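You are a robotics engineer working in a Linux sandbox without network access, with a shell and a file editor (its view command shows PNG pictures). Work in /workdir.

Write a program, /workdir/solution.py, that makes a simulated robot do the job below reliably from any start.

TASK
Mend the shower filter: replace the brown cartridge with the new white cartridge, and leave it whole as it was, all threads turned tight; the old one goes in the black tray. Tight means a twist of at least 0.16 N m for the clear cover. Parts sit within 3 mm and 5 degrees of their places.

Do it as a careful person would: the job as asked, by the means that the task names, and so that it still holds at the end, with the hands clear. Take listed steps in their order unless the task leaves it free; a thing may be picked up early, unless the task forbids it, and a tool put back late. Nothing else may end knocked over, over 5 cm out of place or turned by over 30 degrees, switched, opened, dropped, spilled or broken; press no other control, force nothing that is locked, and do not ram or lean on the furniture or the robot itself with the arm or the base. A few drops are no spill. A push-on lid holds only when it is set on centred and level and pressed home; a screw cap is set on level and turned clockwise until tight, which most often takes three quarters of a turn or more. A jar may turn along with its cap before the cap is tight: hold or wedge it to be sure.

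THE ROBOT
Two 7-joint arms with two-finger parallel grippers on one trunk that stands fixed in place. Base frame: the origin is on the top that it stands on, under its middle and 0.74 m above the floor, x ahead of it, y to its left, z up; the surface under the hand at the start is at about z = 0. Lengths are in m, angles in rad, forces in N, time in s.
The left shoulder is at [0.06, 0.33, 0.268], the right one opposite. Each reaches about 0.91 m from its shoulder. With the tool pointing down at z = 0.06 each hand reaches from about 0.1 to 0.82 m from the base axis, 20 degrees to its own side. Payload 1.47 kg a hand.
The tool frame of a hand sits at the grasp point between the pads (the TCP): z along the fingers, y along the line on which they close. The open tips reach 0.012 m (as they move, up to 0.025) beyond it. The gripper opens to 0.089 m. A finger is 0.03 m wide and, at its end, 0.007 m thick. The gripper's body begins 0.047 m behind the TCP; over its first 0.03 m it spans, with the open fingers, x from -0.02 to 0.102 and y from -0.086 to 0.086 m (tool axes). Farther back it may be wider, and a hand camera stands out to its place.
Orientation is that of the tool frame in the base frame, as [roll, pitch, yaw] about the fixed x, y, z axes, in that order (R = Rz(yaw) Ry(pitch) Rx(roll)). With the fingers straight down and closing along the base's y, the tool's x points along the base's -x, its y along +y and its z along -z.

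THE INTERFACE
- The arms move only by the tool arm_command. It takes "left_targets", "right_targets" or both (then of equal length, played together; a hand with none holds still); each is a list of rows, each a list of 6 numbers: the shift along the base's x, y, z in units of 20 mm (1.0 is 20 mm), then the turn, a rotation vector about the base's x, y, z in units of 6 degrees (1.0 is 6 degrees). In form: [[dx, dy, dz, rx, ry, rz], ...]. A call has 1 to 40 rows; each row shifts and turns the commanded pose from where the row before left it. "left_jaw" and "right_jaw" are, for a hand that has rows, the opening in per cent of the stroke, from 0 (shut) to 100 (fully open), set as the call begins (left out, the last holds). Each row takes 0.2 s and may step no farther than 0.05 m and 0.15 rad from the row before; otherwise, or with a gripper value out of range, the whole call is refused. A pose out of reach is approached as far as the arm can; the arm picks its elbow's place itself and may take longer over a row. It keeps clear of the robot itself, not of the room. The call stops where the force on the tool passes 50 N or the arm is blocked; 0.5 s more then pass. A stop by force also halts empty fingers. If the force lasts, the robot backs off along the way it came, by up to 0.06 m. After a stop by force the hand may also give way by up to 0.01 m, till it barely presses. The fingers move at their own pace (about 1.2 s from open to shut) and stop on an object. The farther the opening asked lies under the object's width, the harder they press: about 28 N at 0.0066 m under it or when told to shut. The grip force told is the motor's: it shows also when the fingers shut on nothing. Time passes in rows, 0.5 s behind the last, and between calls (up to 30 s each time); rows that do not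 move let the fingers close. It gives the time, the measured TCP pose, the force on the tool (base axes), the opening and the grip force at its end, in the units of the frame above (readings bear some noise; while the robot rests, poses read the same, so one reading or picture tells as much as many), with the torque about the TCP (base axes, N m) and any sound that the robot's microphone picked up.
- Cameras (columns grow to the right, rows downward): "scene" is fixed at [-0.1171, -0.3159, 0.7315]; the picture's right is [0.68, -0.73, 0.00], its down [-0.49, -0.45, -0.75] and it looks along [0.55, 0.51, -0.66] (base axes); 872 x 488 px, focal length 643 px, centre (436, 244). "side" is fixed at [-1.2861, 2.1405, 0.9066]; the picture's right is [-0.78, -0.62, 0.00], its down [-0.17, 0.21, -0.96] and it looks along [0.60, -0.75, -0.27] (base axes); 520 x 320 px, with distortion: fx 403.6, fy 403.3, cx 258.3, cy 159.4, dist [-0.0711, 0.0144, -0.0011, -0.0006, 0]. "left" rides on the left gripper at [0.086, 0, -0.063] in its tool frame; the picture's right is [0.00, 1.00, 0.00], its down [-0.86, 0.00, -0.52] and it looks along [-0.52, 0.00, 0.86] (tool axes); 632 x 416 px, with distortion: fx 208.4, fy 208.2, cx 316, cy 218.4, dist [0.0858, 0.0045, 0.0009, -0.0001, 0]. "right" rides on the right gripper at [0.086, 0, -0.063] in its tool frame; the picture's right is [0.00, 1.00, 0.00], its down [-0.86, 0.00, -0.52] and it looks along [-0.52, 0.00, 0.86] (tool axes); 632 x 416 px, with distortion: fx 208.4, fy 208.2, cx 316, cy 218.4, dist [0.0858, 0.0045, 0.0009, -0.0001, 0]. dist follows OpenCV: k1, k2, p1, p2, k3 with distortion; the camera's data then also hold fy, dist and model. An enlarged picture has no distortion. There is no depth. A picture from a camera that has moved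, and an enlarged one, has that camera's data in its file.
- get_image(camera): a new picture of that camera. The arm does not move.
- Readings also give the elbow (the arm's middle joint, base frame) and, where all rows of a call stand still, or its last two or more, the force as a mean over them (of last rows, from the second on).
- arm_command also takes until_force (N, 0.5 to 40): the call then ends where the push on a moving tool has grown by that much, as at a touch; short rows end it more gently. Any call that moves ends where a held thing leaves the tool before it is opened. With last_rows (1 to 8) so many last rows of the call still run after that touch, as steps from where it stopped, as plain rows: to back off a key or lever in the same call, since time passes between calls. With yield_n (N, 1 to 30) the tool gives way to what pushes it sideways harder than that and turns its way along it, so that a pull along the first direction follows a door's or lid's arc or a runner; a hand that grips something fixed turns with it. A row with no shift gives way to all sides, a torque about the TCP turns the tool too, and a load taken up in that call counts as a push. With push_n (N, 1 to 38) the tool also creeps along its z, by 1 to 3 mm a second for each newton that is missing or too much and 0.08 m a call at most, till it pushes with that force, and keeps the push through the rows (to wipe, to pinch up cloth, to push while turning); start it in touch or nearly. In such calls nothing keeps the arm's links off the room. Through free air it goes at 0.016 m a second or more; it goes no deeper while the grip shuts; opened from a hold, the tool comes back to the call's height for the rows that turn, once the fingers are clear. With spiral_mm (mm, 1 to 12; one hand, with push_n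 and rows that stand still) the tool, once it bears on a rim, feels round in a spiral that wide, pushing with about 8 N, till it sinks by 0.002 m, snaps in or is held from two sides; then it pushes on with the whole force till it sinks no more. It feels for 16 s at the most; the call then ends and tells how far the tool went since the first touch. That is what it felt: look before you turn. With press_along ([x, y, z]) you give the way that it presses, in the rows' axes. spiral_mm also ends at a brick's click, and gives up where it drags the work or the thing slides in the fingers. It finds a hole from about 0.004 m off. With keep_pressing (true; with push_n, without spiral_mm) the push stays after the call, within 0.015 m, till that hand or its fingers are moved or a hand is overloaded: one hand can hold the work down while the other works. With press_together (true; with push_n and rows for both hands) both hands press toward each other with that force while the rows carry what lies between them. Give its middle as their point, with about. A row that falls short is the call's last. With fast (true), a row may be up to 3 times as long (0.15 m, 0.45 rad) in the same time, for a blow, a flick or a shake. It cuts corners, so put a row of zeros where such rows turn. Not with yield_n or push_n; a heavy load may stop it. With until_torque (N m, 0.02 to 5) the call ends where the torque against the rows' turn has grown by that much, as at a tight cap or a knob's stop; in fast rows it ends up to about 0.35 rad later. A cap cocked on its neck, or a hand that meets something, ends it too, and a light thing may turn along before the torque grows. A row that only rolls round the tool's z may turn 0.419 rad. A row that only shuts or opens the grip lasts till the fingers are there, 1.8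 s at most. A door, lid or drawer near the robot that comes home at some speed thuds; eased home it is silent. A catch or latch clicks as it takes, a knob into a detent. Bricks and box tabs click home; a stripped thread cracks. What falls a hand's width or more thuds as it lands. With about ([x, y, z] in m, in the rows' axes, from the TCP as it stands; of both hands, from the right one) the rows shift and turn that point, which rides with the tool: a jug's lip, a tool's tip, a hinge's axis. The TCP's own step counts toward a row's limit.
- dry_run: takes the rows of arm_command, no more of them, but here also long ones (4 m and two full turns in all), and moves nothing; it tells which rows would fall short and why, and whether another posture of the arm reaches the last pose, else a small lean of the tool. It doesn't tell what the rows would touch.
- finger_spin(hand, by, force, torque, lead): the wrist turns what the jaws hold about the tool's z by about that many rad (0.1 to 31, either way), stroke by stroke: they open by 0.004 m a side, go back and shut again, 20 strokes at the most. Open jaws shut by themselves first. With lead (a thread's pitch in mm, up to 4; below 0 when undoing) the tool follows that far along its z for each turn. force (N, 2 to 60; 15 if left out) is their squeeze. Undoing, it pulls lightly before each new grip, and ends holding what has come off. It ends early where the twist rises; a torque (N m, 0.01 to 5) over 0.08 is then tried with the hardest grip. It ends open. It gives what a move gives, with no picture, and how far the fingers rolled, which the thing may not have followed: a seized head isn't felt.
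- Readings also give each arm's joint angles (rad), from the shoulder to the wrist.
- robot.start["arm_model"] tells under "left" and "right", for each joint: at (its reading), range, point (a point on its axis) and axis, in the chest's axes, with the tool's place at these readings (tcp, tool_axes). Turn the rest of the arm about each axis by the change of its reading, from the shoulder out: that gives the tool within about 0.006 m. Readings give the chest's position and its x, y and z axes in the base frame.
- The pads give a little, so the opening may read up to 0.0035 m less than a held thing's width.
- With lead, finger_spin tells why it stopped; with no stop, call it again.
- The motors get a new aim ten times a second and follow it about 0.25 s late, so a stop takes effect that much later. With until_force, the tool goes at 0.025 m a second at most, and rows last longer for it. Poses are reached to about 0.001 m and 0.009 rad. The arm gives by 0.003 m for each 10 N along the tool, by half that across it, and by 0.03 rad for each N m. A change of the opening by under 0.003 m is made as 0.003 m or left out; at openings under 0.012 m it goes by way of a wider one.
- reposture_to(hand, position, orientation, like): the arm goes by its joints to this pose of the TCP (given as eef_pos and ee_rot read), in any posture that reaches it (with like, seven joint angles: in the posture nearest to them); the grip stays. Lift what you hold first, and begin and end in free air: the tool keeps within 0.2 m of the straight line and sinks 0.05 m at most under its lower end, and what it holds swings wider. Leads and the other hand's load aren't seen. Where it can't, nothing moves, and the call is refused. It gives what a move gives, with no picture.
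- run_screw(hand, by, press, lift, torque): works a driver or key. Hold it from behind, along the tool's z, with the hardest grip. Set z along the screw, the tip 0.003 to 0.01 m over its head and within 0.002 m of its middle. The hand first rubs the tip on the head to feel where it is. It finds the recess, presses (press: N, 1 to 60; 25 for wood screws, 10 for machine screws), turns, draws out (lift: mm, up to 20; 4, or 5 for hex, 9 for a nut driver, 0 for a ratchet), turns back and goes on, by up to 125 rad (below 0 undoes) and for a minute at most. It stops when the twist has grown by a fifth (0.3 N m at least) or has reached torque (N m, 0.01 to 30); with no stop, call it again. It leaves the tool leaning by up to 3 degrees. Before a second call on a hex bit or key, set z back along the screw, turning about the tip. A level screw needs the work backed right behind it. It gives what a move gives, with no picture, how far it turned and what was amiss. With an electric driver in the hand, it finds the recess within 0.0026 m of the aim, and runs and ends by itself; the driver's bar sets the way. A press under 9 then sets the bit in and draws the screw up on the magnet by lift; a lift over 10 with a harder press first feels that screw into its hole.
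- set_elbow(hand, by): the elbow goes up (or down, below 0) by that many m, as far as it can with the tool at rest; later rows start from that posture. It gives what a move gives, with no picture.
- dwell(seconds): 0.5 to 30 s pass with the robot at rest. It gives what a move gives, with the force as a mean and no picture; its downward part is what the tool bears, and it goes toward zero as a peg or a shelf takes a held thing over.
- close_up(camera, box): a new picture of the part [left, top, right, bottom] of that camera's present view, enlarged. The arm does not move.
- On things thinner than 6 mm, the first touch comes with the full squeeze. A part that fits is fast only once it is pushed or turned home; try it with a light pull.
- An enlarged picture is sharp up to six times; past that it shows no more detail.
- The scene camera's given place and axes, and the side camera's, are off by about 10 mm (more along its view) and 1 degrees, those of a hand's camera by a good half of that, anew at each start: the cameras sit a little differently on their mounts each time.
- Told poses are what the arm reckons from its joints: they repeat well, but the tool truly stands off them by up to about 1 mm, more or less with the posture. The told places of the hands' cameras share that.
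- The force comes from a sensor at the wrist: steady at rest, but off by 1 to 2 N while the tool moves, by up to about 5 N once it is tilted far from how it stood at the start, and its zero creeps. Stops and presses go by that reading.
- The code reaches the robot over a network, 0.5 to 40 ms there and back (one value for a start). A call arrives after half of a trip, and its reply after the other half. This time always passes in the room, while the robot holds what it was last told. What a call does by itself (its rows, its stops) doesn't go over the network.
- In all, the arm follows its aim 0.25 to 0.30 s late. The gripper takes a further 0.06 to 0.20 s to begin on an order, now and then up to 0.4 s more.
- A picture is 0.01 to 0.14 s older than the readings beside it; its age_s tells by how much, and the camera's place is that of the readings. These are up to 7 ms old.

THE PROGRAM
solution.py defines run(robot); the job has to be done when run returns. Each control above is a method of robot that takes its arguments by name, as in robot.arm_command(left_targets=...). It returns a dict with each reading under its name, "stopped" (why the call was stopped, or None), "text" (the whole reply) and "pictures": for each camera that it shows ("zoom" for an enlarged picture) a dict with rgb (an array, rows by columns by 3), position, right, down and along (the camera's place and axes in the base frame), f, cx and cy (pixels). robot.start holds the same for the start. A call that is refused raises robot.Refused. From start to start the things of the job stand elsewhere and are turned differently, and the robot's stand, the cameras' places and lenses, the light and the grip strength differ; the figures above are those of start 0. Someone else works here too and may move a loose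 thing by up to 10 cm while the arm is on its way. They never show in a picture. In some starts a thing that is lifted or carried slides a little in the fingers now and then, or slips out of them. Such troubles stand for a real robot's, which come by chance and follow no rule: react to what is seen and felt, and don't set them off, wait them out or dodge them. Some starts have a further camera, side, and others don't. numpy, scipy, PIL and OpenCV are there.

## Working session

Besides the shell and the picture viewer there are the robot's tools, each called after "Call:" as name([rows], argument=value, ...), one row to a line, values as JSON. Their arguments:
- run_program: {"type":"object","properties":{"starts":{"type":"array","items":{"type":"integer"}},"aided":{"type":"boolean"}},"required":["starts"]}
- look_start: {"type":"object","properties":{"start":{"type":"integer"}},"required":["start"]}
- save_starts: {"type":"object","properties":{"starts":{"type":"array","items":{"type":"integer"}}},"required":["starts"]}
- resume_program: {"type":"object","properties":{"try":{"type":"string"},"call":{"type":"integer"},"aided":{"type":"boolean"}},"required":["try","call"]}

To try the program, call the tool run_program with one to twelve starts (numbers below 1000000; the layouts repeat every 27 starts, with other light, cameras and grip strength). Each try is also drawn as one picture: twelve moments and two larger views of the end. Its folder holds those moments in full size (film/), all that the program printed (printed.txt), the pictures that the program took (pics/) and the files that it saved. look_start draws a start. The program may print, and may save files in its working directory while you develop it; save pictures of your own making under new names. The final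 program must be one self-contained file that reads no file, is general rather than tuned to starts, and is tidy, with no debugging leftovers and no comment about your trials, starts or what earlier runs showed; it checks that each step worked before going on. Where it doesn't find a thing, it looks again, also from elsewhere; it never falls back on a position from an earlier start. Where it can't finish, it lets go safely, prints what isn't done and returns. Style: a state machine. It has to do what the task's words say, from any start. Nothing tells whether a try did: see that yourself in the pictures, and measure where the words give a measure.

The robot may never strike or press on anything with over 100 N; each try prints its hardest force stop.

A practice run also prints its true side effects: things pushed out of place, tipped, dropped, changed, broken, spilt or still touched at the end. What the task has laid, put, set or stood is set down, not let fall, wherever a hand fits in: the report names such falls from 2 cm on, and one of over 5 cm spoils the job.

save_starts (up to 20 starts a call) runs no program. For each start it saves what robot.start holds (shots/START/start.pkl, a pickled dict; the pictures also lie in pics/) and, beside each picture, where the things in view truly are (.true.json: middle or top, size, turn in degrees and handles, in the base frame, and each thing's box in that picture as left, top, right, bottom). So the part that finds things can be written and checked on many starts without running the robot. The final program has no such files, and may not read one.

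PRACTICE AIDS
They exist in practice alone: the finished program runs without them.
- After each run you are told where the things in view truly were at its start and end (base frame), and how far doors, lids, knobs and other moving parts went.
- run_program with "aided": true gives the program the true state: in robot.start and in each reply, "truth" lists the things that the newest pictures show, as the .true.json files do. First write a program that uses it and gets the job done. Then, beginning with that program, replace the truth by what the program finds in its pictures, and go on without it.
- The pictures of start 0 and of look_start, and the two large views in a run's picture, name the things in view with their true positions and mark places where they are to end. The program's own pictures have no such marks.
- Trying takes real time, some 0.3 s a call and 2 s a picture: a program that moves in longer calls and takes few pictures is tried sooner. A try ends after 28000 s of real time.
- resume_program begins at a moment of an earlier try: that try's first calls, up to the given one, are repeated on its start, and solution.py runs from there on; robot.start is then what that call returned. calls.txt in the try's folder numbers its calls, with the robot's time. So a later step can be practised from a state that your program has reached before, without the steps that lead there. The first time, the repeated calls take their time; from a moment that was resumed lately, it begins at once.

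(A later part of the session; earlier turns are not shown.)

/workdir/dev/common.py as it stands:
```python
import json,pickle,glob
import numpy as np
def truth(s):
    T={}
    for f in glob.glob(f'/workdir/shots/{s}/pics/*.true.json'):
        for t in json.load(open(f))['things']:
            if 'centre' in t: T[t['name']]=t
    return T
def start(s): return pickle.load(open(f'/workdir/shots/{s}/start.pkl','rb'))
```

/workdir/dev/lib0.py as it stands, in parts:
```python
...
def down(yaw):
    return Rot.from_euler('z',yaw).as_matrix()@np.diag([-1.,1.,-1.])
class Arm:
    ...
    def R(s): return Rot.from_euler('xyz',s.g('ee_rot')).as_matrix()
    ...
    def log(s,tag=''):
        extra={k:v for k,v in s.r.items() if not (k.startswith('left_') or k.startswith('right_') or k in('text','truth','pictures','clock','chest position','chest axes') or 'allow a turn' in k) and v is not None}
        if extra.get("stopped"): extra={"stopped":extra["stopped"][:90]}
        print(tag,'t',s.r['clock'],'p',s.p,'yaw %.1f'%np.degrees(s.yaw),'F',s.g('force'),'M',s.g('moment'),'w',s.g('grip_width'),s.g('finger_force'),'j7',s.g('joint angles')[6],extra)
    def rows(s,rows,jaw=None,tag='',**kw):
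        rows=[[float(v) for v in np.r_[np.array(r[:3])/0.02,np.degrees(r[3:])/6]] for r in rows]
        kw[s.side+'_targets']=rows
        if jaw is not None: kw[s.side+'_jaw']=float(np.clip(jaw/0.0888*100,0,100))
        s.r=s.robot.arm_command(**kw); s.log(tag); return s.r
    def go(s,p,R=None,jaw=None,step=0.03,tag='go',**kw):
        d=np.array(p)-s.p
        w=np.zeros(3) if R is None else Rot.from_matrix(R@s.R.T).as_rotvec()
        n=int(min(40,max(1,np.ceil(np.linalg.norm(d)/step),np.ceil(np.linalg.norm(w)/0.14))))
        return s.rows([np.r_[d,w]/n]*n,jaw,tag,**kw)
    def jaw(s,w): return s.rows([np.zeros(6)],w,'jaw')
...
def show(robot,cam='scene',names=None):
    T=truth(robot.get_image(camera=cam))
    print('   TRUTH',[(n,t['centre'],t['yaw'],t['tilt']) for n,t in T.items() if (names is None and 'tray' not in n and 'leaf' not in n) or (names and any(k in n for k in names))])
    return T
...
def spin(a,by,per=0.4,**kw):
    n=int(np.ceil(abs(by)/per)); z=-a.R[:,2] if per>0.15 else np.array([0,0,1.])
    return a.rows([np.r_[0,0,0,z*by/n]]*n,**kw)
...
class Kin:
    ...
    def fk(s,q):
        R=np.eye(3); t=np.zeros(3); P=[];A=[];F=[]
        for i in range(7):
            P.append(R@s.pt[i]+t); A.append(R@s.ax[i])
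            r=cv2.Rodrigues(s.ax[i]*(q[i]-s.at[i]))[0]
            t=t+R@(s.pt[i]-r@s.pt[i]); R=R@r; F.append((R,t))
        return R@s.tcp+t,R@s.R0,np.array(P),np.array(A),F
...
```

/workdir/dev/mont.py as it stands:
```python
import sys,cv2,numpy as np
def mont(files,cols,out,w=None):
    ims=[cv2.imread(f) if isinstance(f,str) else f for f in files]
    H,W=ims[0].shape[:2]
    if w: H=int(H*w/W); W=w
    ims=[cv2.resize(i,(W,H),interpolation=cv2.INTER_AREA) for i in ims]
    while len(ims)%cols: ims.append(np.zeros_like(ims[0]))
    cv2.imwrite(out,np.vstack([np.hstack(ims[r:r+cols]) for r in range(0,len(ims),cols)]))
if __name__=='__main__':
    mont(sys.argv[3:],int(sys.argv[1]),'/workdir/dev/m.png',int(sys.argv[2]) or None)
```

View /workdir/dev/m.png

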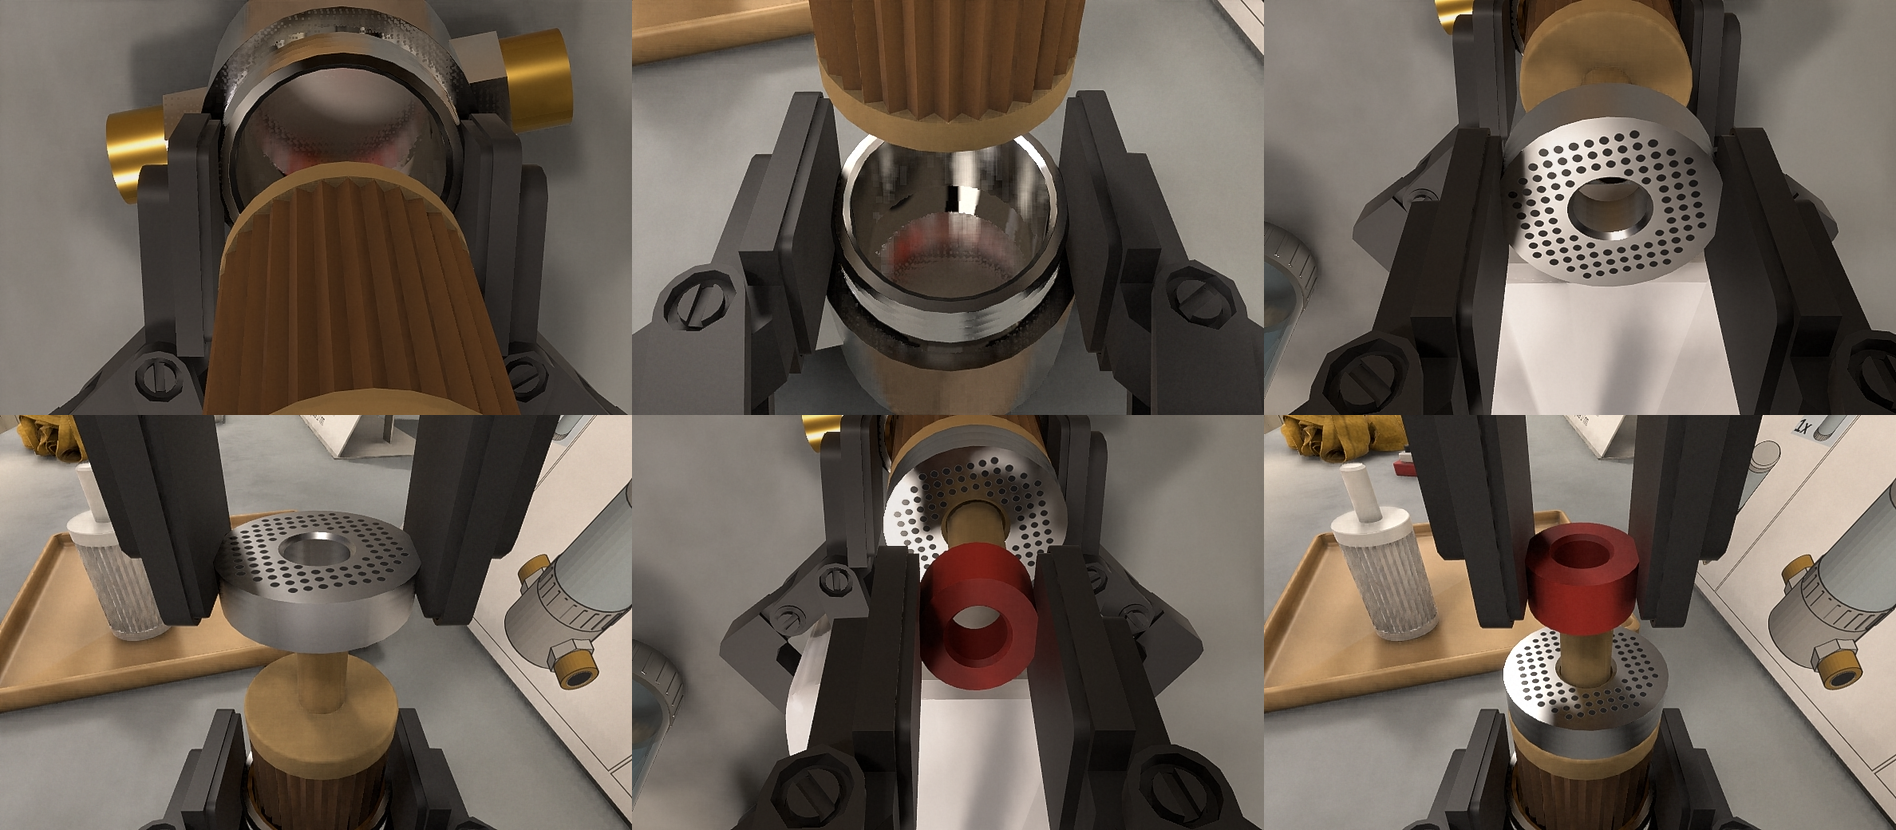

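```bash
cd /workdir; cat >> dev/common.py <<'E'
import cv2
from scipy.spatial.transform import Rotation as Rot
def proj(pic,P):
    d=np.asarray(P)-pic['position']; z=d@pic['along']; x=d@pic['right']/z; y=d@pic['down']/z
    if 'dist' in pic:
        k1,k2,p1,p2,k3=pic['dist']; r2=x*x+y*y; k=1+k1*r2+k2*r2*r2
        x,y=x*k+2*p1*x*y+p2*(r2+2*x*x),y*k+p1*(r2+2*y*y)+2*p2*x*y
    return np.stack([pic['cx']+pic['f']*x,pic['cy']+pic.get('fy',pic['f'])*y],-1)
E
cat > dev/g1.py <<'E'
from common import *
from mont import mont
D=pickle.load(open('/workdir/runs/013_start12/grip.pkl','rb')); ims=[]
for i,(r,im,z,s) in enumerate(D):
    p=np.array(r['left_eef_pos']); R=Rot.from_euler('xyz',r['left_ee_rot']).as_matrix()
    pic=im['pictures']['right']; ax=R[:,0] if i==0 else R[:,1]
    if abs(ax@pic['right'])<0.5: ax=R[:,1] if i==0 else R[:,0]
    u,v=np.meshgrid(np.arange(-0.14,0.14,0.0005),np.arange(-0.34,0.04,0.0005))
    uv=proj(pic,p+u[...,None]*ax+v[...,None]*R[:,2]).astype('f4')
    I=cv2.remap(pic['rgb'],uv[...,0],uv[...,1],cv2.INTER_CUBIC)[...,::-1]
    I=(255*(I/255)**0.6).astype('u1').copy()
    for k in range(0,560,40): cv2.line(I,(k,0),(k,760),(0,255,0) if k!=280 else (0,0,255),1); cv2.putText(I,str((k-280)//2),(k+1,755),0,0.35,(0,255,255))
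    for k in range(0,760,40): cv2.line(I,(0,k),(560,k),(0,255,0) if k!=680 else (0,0,255),1); cv2.putText(I,str((k-680)//2),(1,k+12),0,0.35,(0,255,255))
    ims.append(I)
mont([ims[0],ims[1],ims[3]],3,'/workdir/dev/m.png')
E
cd dev; python3 g1.py
```

```text
(no output)
```

View /workdir/dev/m.png

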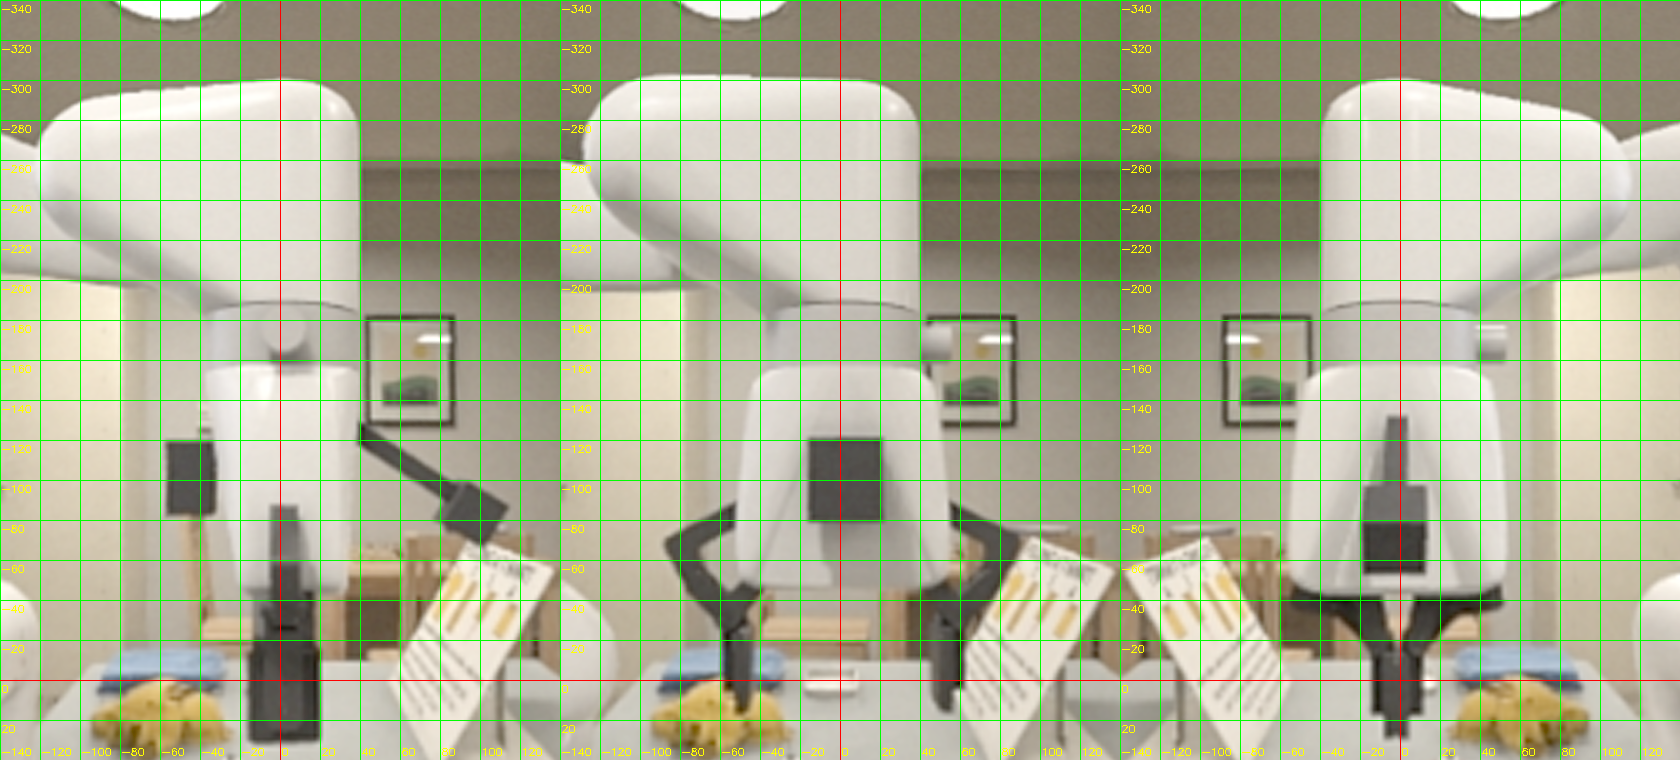

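```bash
cd /workdir; cat dev/lib0.py > solution.py; cat >> solution.py <<'E'
def run(robot):
    a=Arm(robot,'left'); b=Arm(robot,'right'); log=a.log; a.log=b.log=lambda t:None
    R=down(a.yaw); N=['cover','body']
    a.go([*a.p[:2],0.22],R)
    b.jaw(0.08); b.go(b.p+[0,0,0.01]); b.go(b.p-0.1*b.R[:,2]); b.go(b.p+[0,-0.1,0.15])
    T=show(robot,'scene',N); C=np.array(T['clear cover']['centre'][:2]); B=np.array(T['shower filter body']['centre'][:2])+[0.0015,0]
    R=down(-0.5)
    a.go([*C,0.22],R,jaw=0.085); a.go([*C,0.1],R); a.go([*C,0.065],R,step=0.01); a.jaw(0)
    a.go([*C,0.195],R); a.go([*B,0.195],R); a.go([*B,0.125],R); a.log=log
    a.go([*B,0.10],R,step=0.002,until_force=4); show(robot,'scene',N)
    for k in range(5):
        r=spin(a,-4.8,push_n=8,until_torque=0.07); show(robot,'scene',N)
        if r['stopped']: break
        a.log=lambda t:None
        a.jaw(0.075); spin(a,4.8); a.jaw(0)
        a.log=log
    a.jaw(0.075); 
    B=np.array(show(robot,'scene',N)['clear cover']['centre'][:2])
    a.go([*B,0.083],R); a.jaw(0)
    a.rows([np.zeros(6)]*6,push_n=36,keep_pressing=True)
    for i in range(10):
        a.rows([[0,0,0,0,0,-0.035]]*2,push_n=36,keep_pressing=True)
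        if i%3==0: show(robot,'scene',N)
E
```

```text
(no output)
```

Call:
resume_program(try="012_start0", call=404, aided=true)

```text
start 0: the program ran to its end; ended at 458 s after 51 calls; force stops 3, the hardest at 54 N; side effects: filter bell is still touched; picture: runs/014_start0/film.png
truly, at the start (base frame, m): shower filter body middle [0.373, 0.172, 0.024], turned -86.0 degrees; white cartridge middle [0.29, 0.33, 0.054], turned -84.0 degrees; steel sieve middle [0.373, 0.172, 0.087], turned -86.0 degrees; clear cover middle [0.373, 0.172, 0.078], turned -86.0 degrees; brown cartridge middle [0.373, 0.172, 0.061], turned -86.0 degrees; black tray top [0.348, -0.063, 0.005], turned -57.0 degrees; shower filter leaflet middle [0.598, 0.224, 0.133], turned -89.0 degrees; spares tray middle [0.316, 0.377, 0.008], turned -84.0 degrees; black tray middle [0.348, -0.063, 0.011], turned -57.0 degrees
truly, at the end (base frame, m): shower filter body middle [0.391, 0.164, 0.023], turned -29.0 degrees; white cartridge middle [0.29, 0.33, 0.054], turned -84.0 degrees; steel sieve middle [0.371, 0.422, 0.01], turned 4.0 degrees; red seal middle [0.38, 0.33, 0.01], turned 3.0 degrees; clear cover middle [0.391, 0.164, 0.078], turned -12.0 degrees; brown cartridge middle [0.391, 0.164, 0.061], turned -29.0 degrees; black tray top [0.318, -0.063, 0.005], turned -50.0 degrees; shower filter leaflet middle [0.598, 0.224, 0.133], turned -89.0 degrees; black tray middle [0.318, -0.063, 0.011], turned -50.0 degrees; spares tray middle [0.316, 0.377, 0.008], turned -84.0 degrees; fondue board middle [0.26, 0.16, -0.218], turned -90.0 degrees
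 0.169, 0.024], -9.0, 0), ('clear cover', [0.386, 0.169, 0.078], 30.0, 0)]
go t 444.4 p [0.385  0.1681 0.0834] yaw -28.7 F [0.5 0.3 0.4] M [-0.05  0.07  0.  ] w 0.0752 0.1 j7 -3.039 {'stops so far': '3, the hardest at 54 N'}
jaw t 446.3 p [0.3853 0.1681 0.0837] yaw -28.7 F [-0.4 -0.2  0.6] M [0.03 0.01 0.01] w 0.0573 27.7 j7 -3.04 {'stops so far': '3, the hardest at 54 N'}
 t 448.0 p [0.3909 0.1657 0.0794] yaw -28.6 F [-6.1  2.2 32.3] M [0.05 0.17 0.03] w 0.0568 28.2 j7 -3.037 {'stops so far': '3, the hardest at 54 N'}
 t 449.0 p [0.3921 0.1655 0.0792] yaw -32.5 F [-9.5  5.3 39.8] M [-0.04  0.23  0.12] w 0.0568 27.8 j7 -3.042 {'stops so far': '3, the hardest at 54 N'}
   TRUTH [('shower filter body', [0.391, 0.166, 0.023], -11.0, 0), ('clear cover', [0.391, 0.166, 0.078], 24.0, 0)]
 t 450.0 p [0.3921 0.1655 0.0792] yaw -36.2 F [-3.4  2.2 29.9] M [0.04 0.17 0.17] w 0.0568 28.1 j7 -3.058 {'stops so far': '3, the hardest at 54 N'}
 t 450.9 p [0.3923 0.1653 0.0792] yaw -40.3 F [-7.2  5.7 40.6] M [0.01 0.31 0.19] w 0.0568 28.1 j7 -3.065 {'stops so far': '3, the hardest at 54 N'}
 t 451.9 p [0.3926 0.1651 0.0791] yaw -44.5 F [-4.   3.7 35.1] M [-0.19  0.13  0.21] w 0.0573 27.9 j7 -3.072 {'stops so far': '3, the hardest at 54 N'}
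   TRUTH [('shower filter body', [0.392, 0.166, 0.023], -13.0, 0), ('clear cover', [0.392, 0.166, 0.078], 12.0, 0)]
 t 452.8 p [0.393 0.165 0.079] yaw -48.3 F [-0.2  2.  32.3] M [-0.02  0.28  0.27] w 0.0573 27.7 j7 -3.079 {'stops so far': '3, the hardest at 54 N'}
 t 453.8 p [0.3931 0.1648 0.079 ] yaw -52.2 F [-1.9  2.9 36.8] M [-0.15  0.19  0.28] w 0.0573 27.3 j7 -3.084 {'stops so far': '3, the hardest at 54 N'}
 t 454.8 p [0.3933 0.1644 0.0793] yaw -56.2 F [ 1.4  0.9 34.4] M [-0.1   0.22  0.35] w 0.0568 27.2 j7 -3.086 {'stops so far': '3, the hardest at 54 N'}
   TRUTH [('shower filter body', [0.393, 0.166, 0.023], -17.0, 0), ('clear cover', [0.393, 0.165, 0.078], 0.0, 0)]
 t 455.7 p [0.3931 0.1635 0.0795] yaw -60.3 F [ 2.7 -1.1 34.6] M [-0.1   0.27  0.33] w 0.0573 27.9 j7 -3.089 {'stops so far': '3, the hardest at 54 N'}
 t 456.7 p [0.3924 0.163  0.0793] yaw -64.5 F [ 1.9 -1.8 35.8] M [-0.05  0.29  0.36] w 0.0573 28.4 j7 -3.087 {'stops so far': '3, the hardest at 54 N'}
 t 457.6 p [0.3915 0.1628 0.0791] yaw -68.2 F [ 0.8 -2.3 35.8] M [-0.05  0.3   0.36] w 0.0573 28.2 j7 -3.084 {'stops so far': '3, the hardest at 54 N'}
   TRUTH [('shower filter body', [0.391, 0.164, 0.023], -29.0, 0), ('clear cover', [0.391, 0.164, 0.078], -12.0, 0)]
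```

```bash
cd /workdir; head -16 runs/014_start0/printed.txt | sed "s/shower filter //; s/clear //; s/TRUTH//" | cut -c1-250
```

```text
    [('body', [0.382, 0.169, 0.024], 1.0, 0), ('cover', [0.2, 0.049, 0.043], 18.0, 0)]
go t 398.1 p [0.3832 0.1695 0.1101] yaw -28.9 F [-0.2  1.   0.7] M [-0.04  0.1  -0.02] w 0.058 27.6 j7 2.557 {'stopped': 'stopped in row 9 (left hand): the force on the tool changed by as much as was asked; the c'}
    [('body', [0.383, 0.17, 0.024], 1.0, 0), ('cover', [0.383, 0.17, 0.087], 19.0, 1)]
 t 403.3 p [0.3844 0.1688 0.1077] yaw 56.2 F [-0.7  0.7  7.1] M [-0.15 -0.11  0.04] w 0.058 27.9 j7 -1.799 {'stops so far': '3, the hardest at 54 N'}
    [('body', [0.385, 0.169, 0.024], -5.0, 0), ('cover', [0.385, 0.169, 0.085], 104.0, 0)]
 t 414.4 p [0.3855 0.1681 0.1024] yaw 56.2 F [-0.3 -0.6  8.5] M [0.1  0.25 0.04] w 0.058 27.4 j7 -1.761 {'stops so far': '3, the hardest at 54 N'}
    [('body', [0.386, 0.169, 0.024], -10.0, 0), ('cover', [0.386, 0.169, 0.082], -171.0, 0)]
 t 426.4 p [0.3834 0.1687 0.0963] yaw 56.0 F [-3.2 -1.4  7.6] M [0.04 0.16 0.04] w 0.0575 26.9 j7 -1.759 {'stops so far': '3, the hardest at 54 N'}
    [('body', [0.385, 0.171, 0.024], -6.0, 0), ('cover', [0.385, 0.171, 0.08], -86.0, 0)]
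 t 439.4 p [0.3854 0.1684 0.0908] yaw 87.4 F [0.9 1.7 0.6] M [ 0.06  0.11 -0.03] w 0.0573 27.7 j7 -1.213 {'stopped': 'stopped in row 12 (left hand): the torque grew by the amount asked; the commanded pose is '}
    [('body', [0.386, 0.169, 0.024], -9.0, 0), ('cover', [0.386, 0.169, 0.078], 30.0, 0)]
jaw t 440.6 p [0.3854 0.1685 0.0908] yaw 87.4 F [0.3 0.2 0.2] M [-0.02  0.05  0.01] w 0.0752 0.1 j7 -1.213 {'stops so far': '3, the hardest at 54 N'}
    [('body', [0.386, 0.169, 0.024], -9.0, 0), ('cover', [0.386, 0.169, 0.078], 30.0, 0)]
go t 444.4 p [0.385  0.1681 0.0834] yaw -28.7 F [0.5 0.3 0.4] M [-0.05  0.07  0.  ] w 0.0752 0.1 j7 -3.039 {'stops so far': '3, the hardest at 54 N'}
jaw t 446.3 p [0.3853 0.1681 0.0837] yaw -28.7 F [-0.4 -0.2  0.6] M [0.03 0.01 0.01] w 0.0573 27.7 j7 -3.04 {'stops so far': '3, the hardest at 54 N'}
 t 448.0 p [0.3909 0.1657 0.0794] yaw -28.6 F [-6.1  2.2 32.3] M [0.05 0.17 0.03] w 0.0568 28.2 j7 -3.037 {'stops so far': '3, the hardest at 54 N'}
```

View /workdir/runs/014_start0/film.png

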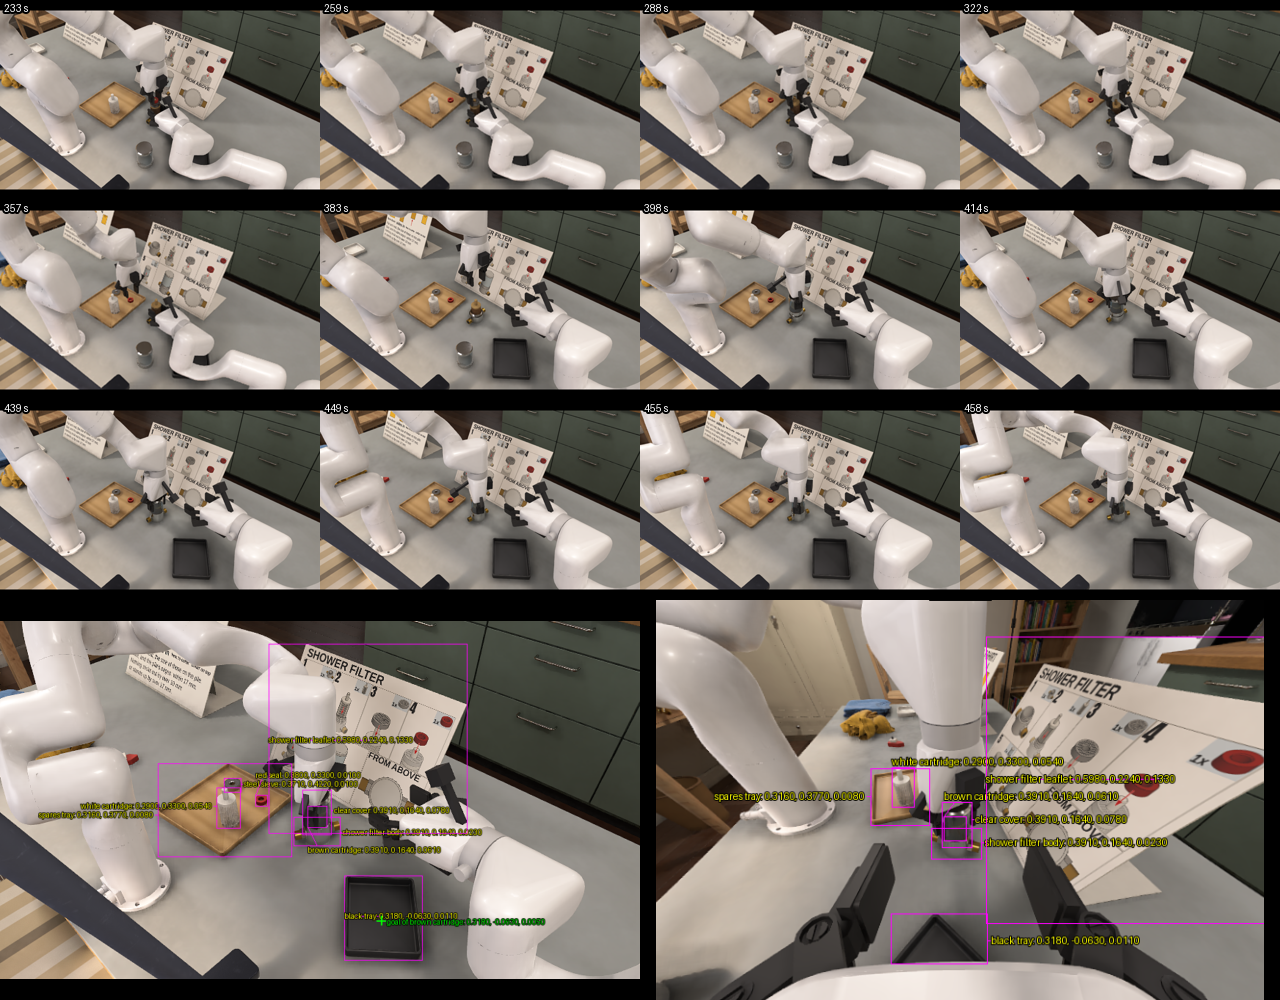

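```bash
cd /workdir; paste runs/012_start0/calls.txt runs/014_start0/calls.txt | awk '{d=$6-$2; if ((d-p)>0.25 || (p-d)>0.25) print $0; p=d}' | head -8
```

```text
310 297.0 s arm_command	310 297.5 s arm_command
376 350.0 s arm_command	376 351.4 s arm_command
381 357.2 s arm_command	381 358.2 s arm_command
383 361.3 s arm_command	383 361.5 s arm_command
404 376.3 s arm_command	404 376.1 s arm_command
	405 377.3 s arm_command
	406 378.6 s arm_command
	407 379.4 s arm_command
```

```bash
cd /workdir/dev; cat > a1.py <<'E'
from common import *
from lib0 import Kin
from mont import mont
np.set_printoptions(precision=4,suppress=True)
for s in (0,1):
  st=start(s)
  for side in ('left','right'):
    k=Kin(st,side); p,R,P,A,F=k.fk(np.zeros(7)); print(side,p-P[0],R.ravel()); 
    if s==0: print(np.c_[P-P[0],A])
ims=[]
for s in (0,3,5,2,21,18):
    st=start(s); pic=st['pictures']['scene']; I=pic['rgb'][...,::-1].copy()
    for side in ('left','right'):
        k=Kin(st,side); p,R,P,A,F=k.fk(k.at)
        uv=proj(pic,np.vstack([P[0]*[1,1,0],P,p])).astype(int)
        cv2.polylines(I,[uv],False,(0,0,255),1)
        for i in (1,3,5):
            w=proj(pic,P[i]+np.outer([-0.1,-0.05,0,0.05,0.1],A[i])).astype(int)
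            for j,x in enumerate(w): cv2.circle(I,tuple(x),3,(0,200,0) if j>2 else (255,0,0),-1)
    for x in np.arange(-0.1,0.21,0.05):
        for y in np.arange(-0.1,0.11,0.05):
            cv2.circle(I,tuple(proj(pic,[x,y,0]).astype(int)),2,(0,255,255) if abs(x)+abs(y)>0.01 else (0,0,255),-1)
    ims.append(I)
mont(ims,2,'m.png')
E
python3 a1.py
```

```text
left [-0.1009  0.      0.8824] [-1.      0.      0.0002 -0.     -1.     -0.0001  0.0002 -0.0001  1.    ]
[[ 0.      0.      0.      0.      0.     -1.    ]
 [-0.      0.      0.      0.      1.      0.    ]
 [ 0.      0.      0.293  -0.0001 -0.     -1.    ]
 [ 0.0526 -0.      0.293  -0.      1.      0.    ]
 [-0.0249 -0.      0.6356 -0.0001  0.     -1.    ]
 [-0.0249 -0.      0.6356 -0.0001  1.      0.    ]
 [-0.1009  0.      0.7326 -0.0002  0.0001 -1.    ]]
right [-0.101   0.      0.8824] [-1.      0.      0.     -0.0001 -1.      0.      0.      0.      1.    ]
[[ 0.      0.      0.      0.      0.      1.    ]
 [-0.      0.      0.     -0.      1.      0.    ]
 [-0.     -0.      0.293  -0.0001  0.      1.    ]
 [ 0.0524 -0.      0.293  -0.      1.      0.    ]
 [-0.0251  0.      0.6356 -0.     -0.0001  1.    ]
 [-0.0251  0.      0.6356 -0.      1.      0.    ]
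 [-0.1011  0.      0.7326  0.      0.      1.    ]]
left [-0.101  -0.0001  0.8824] [-1.     -0.      0.      0.     -1.      0.0001  0.      0.0001  1.    ]
right [-0.101   0.      0.8823] [-1.     -0.      0.0001  0.     -1.      0.      0.0001  0.      1.    ]
```

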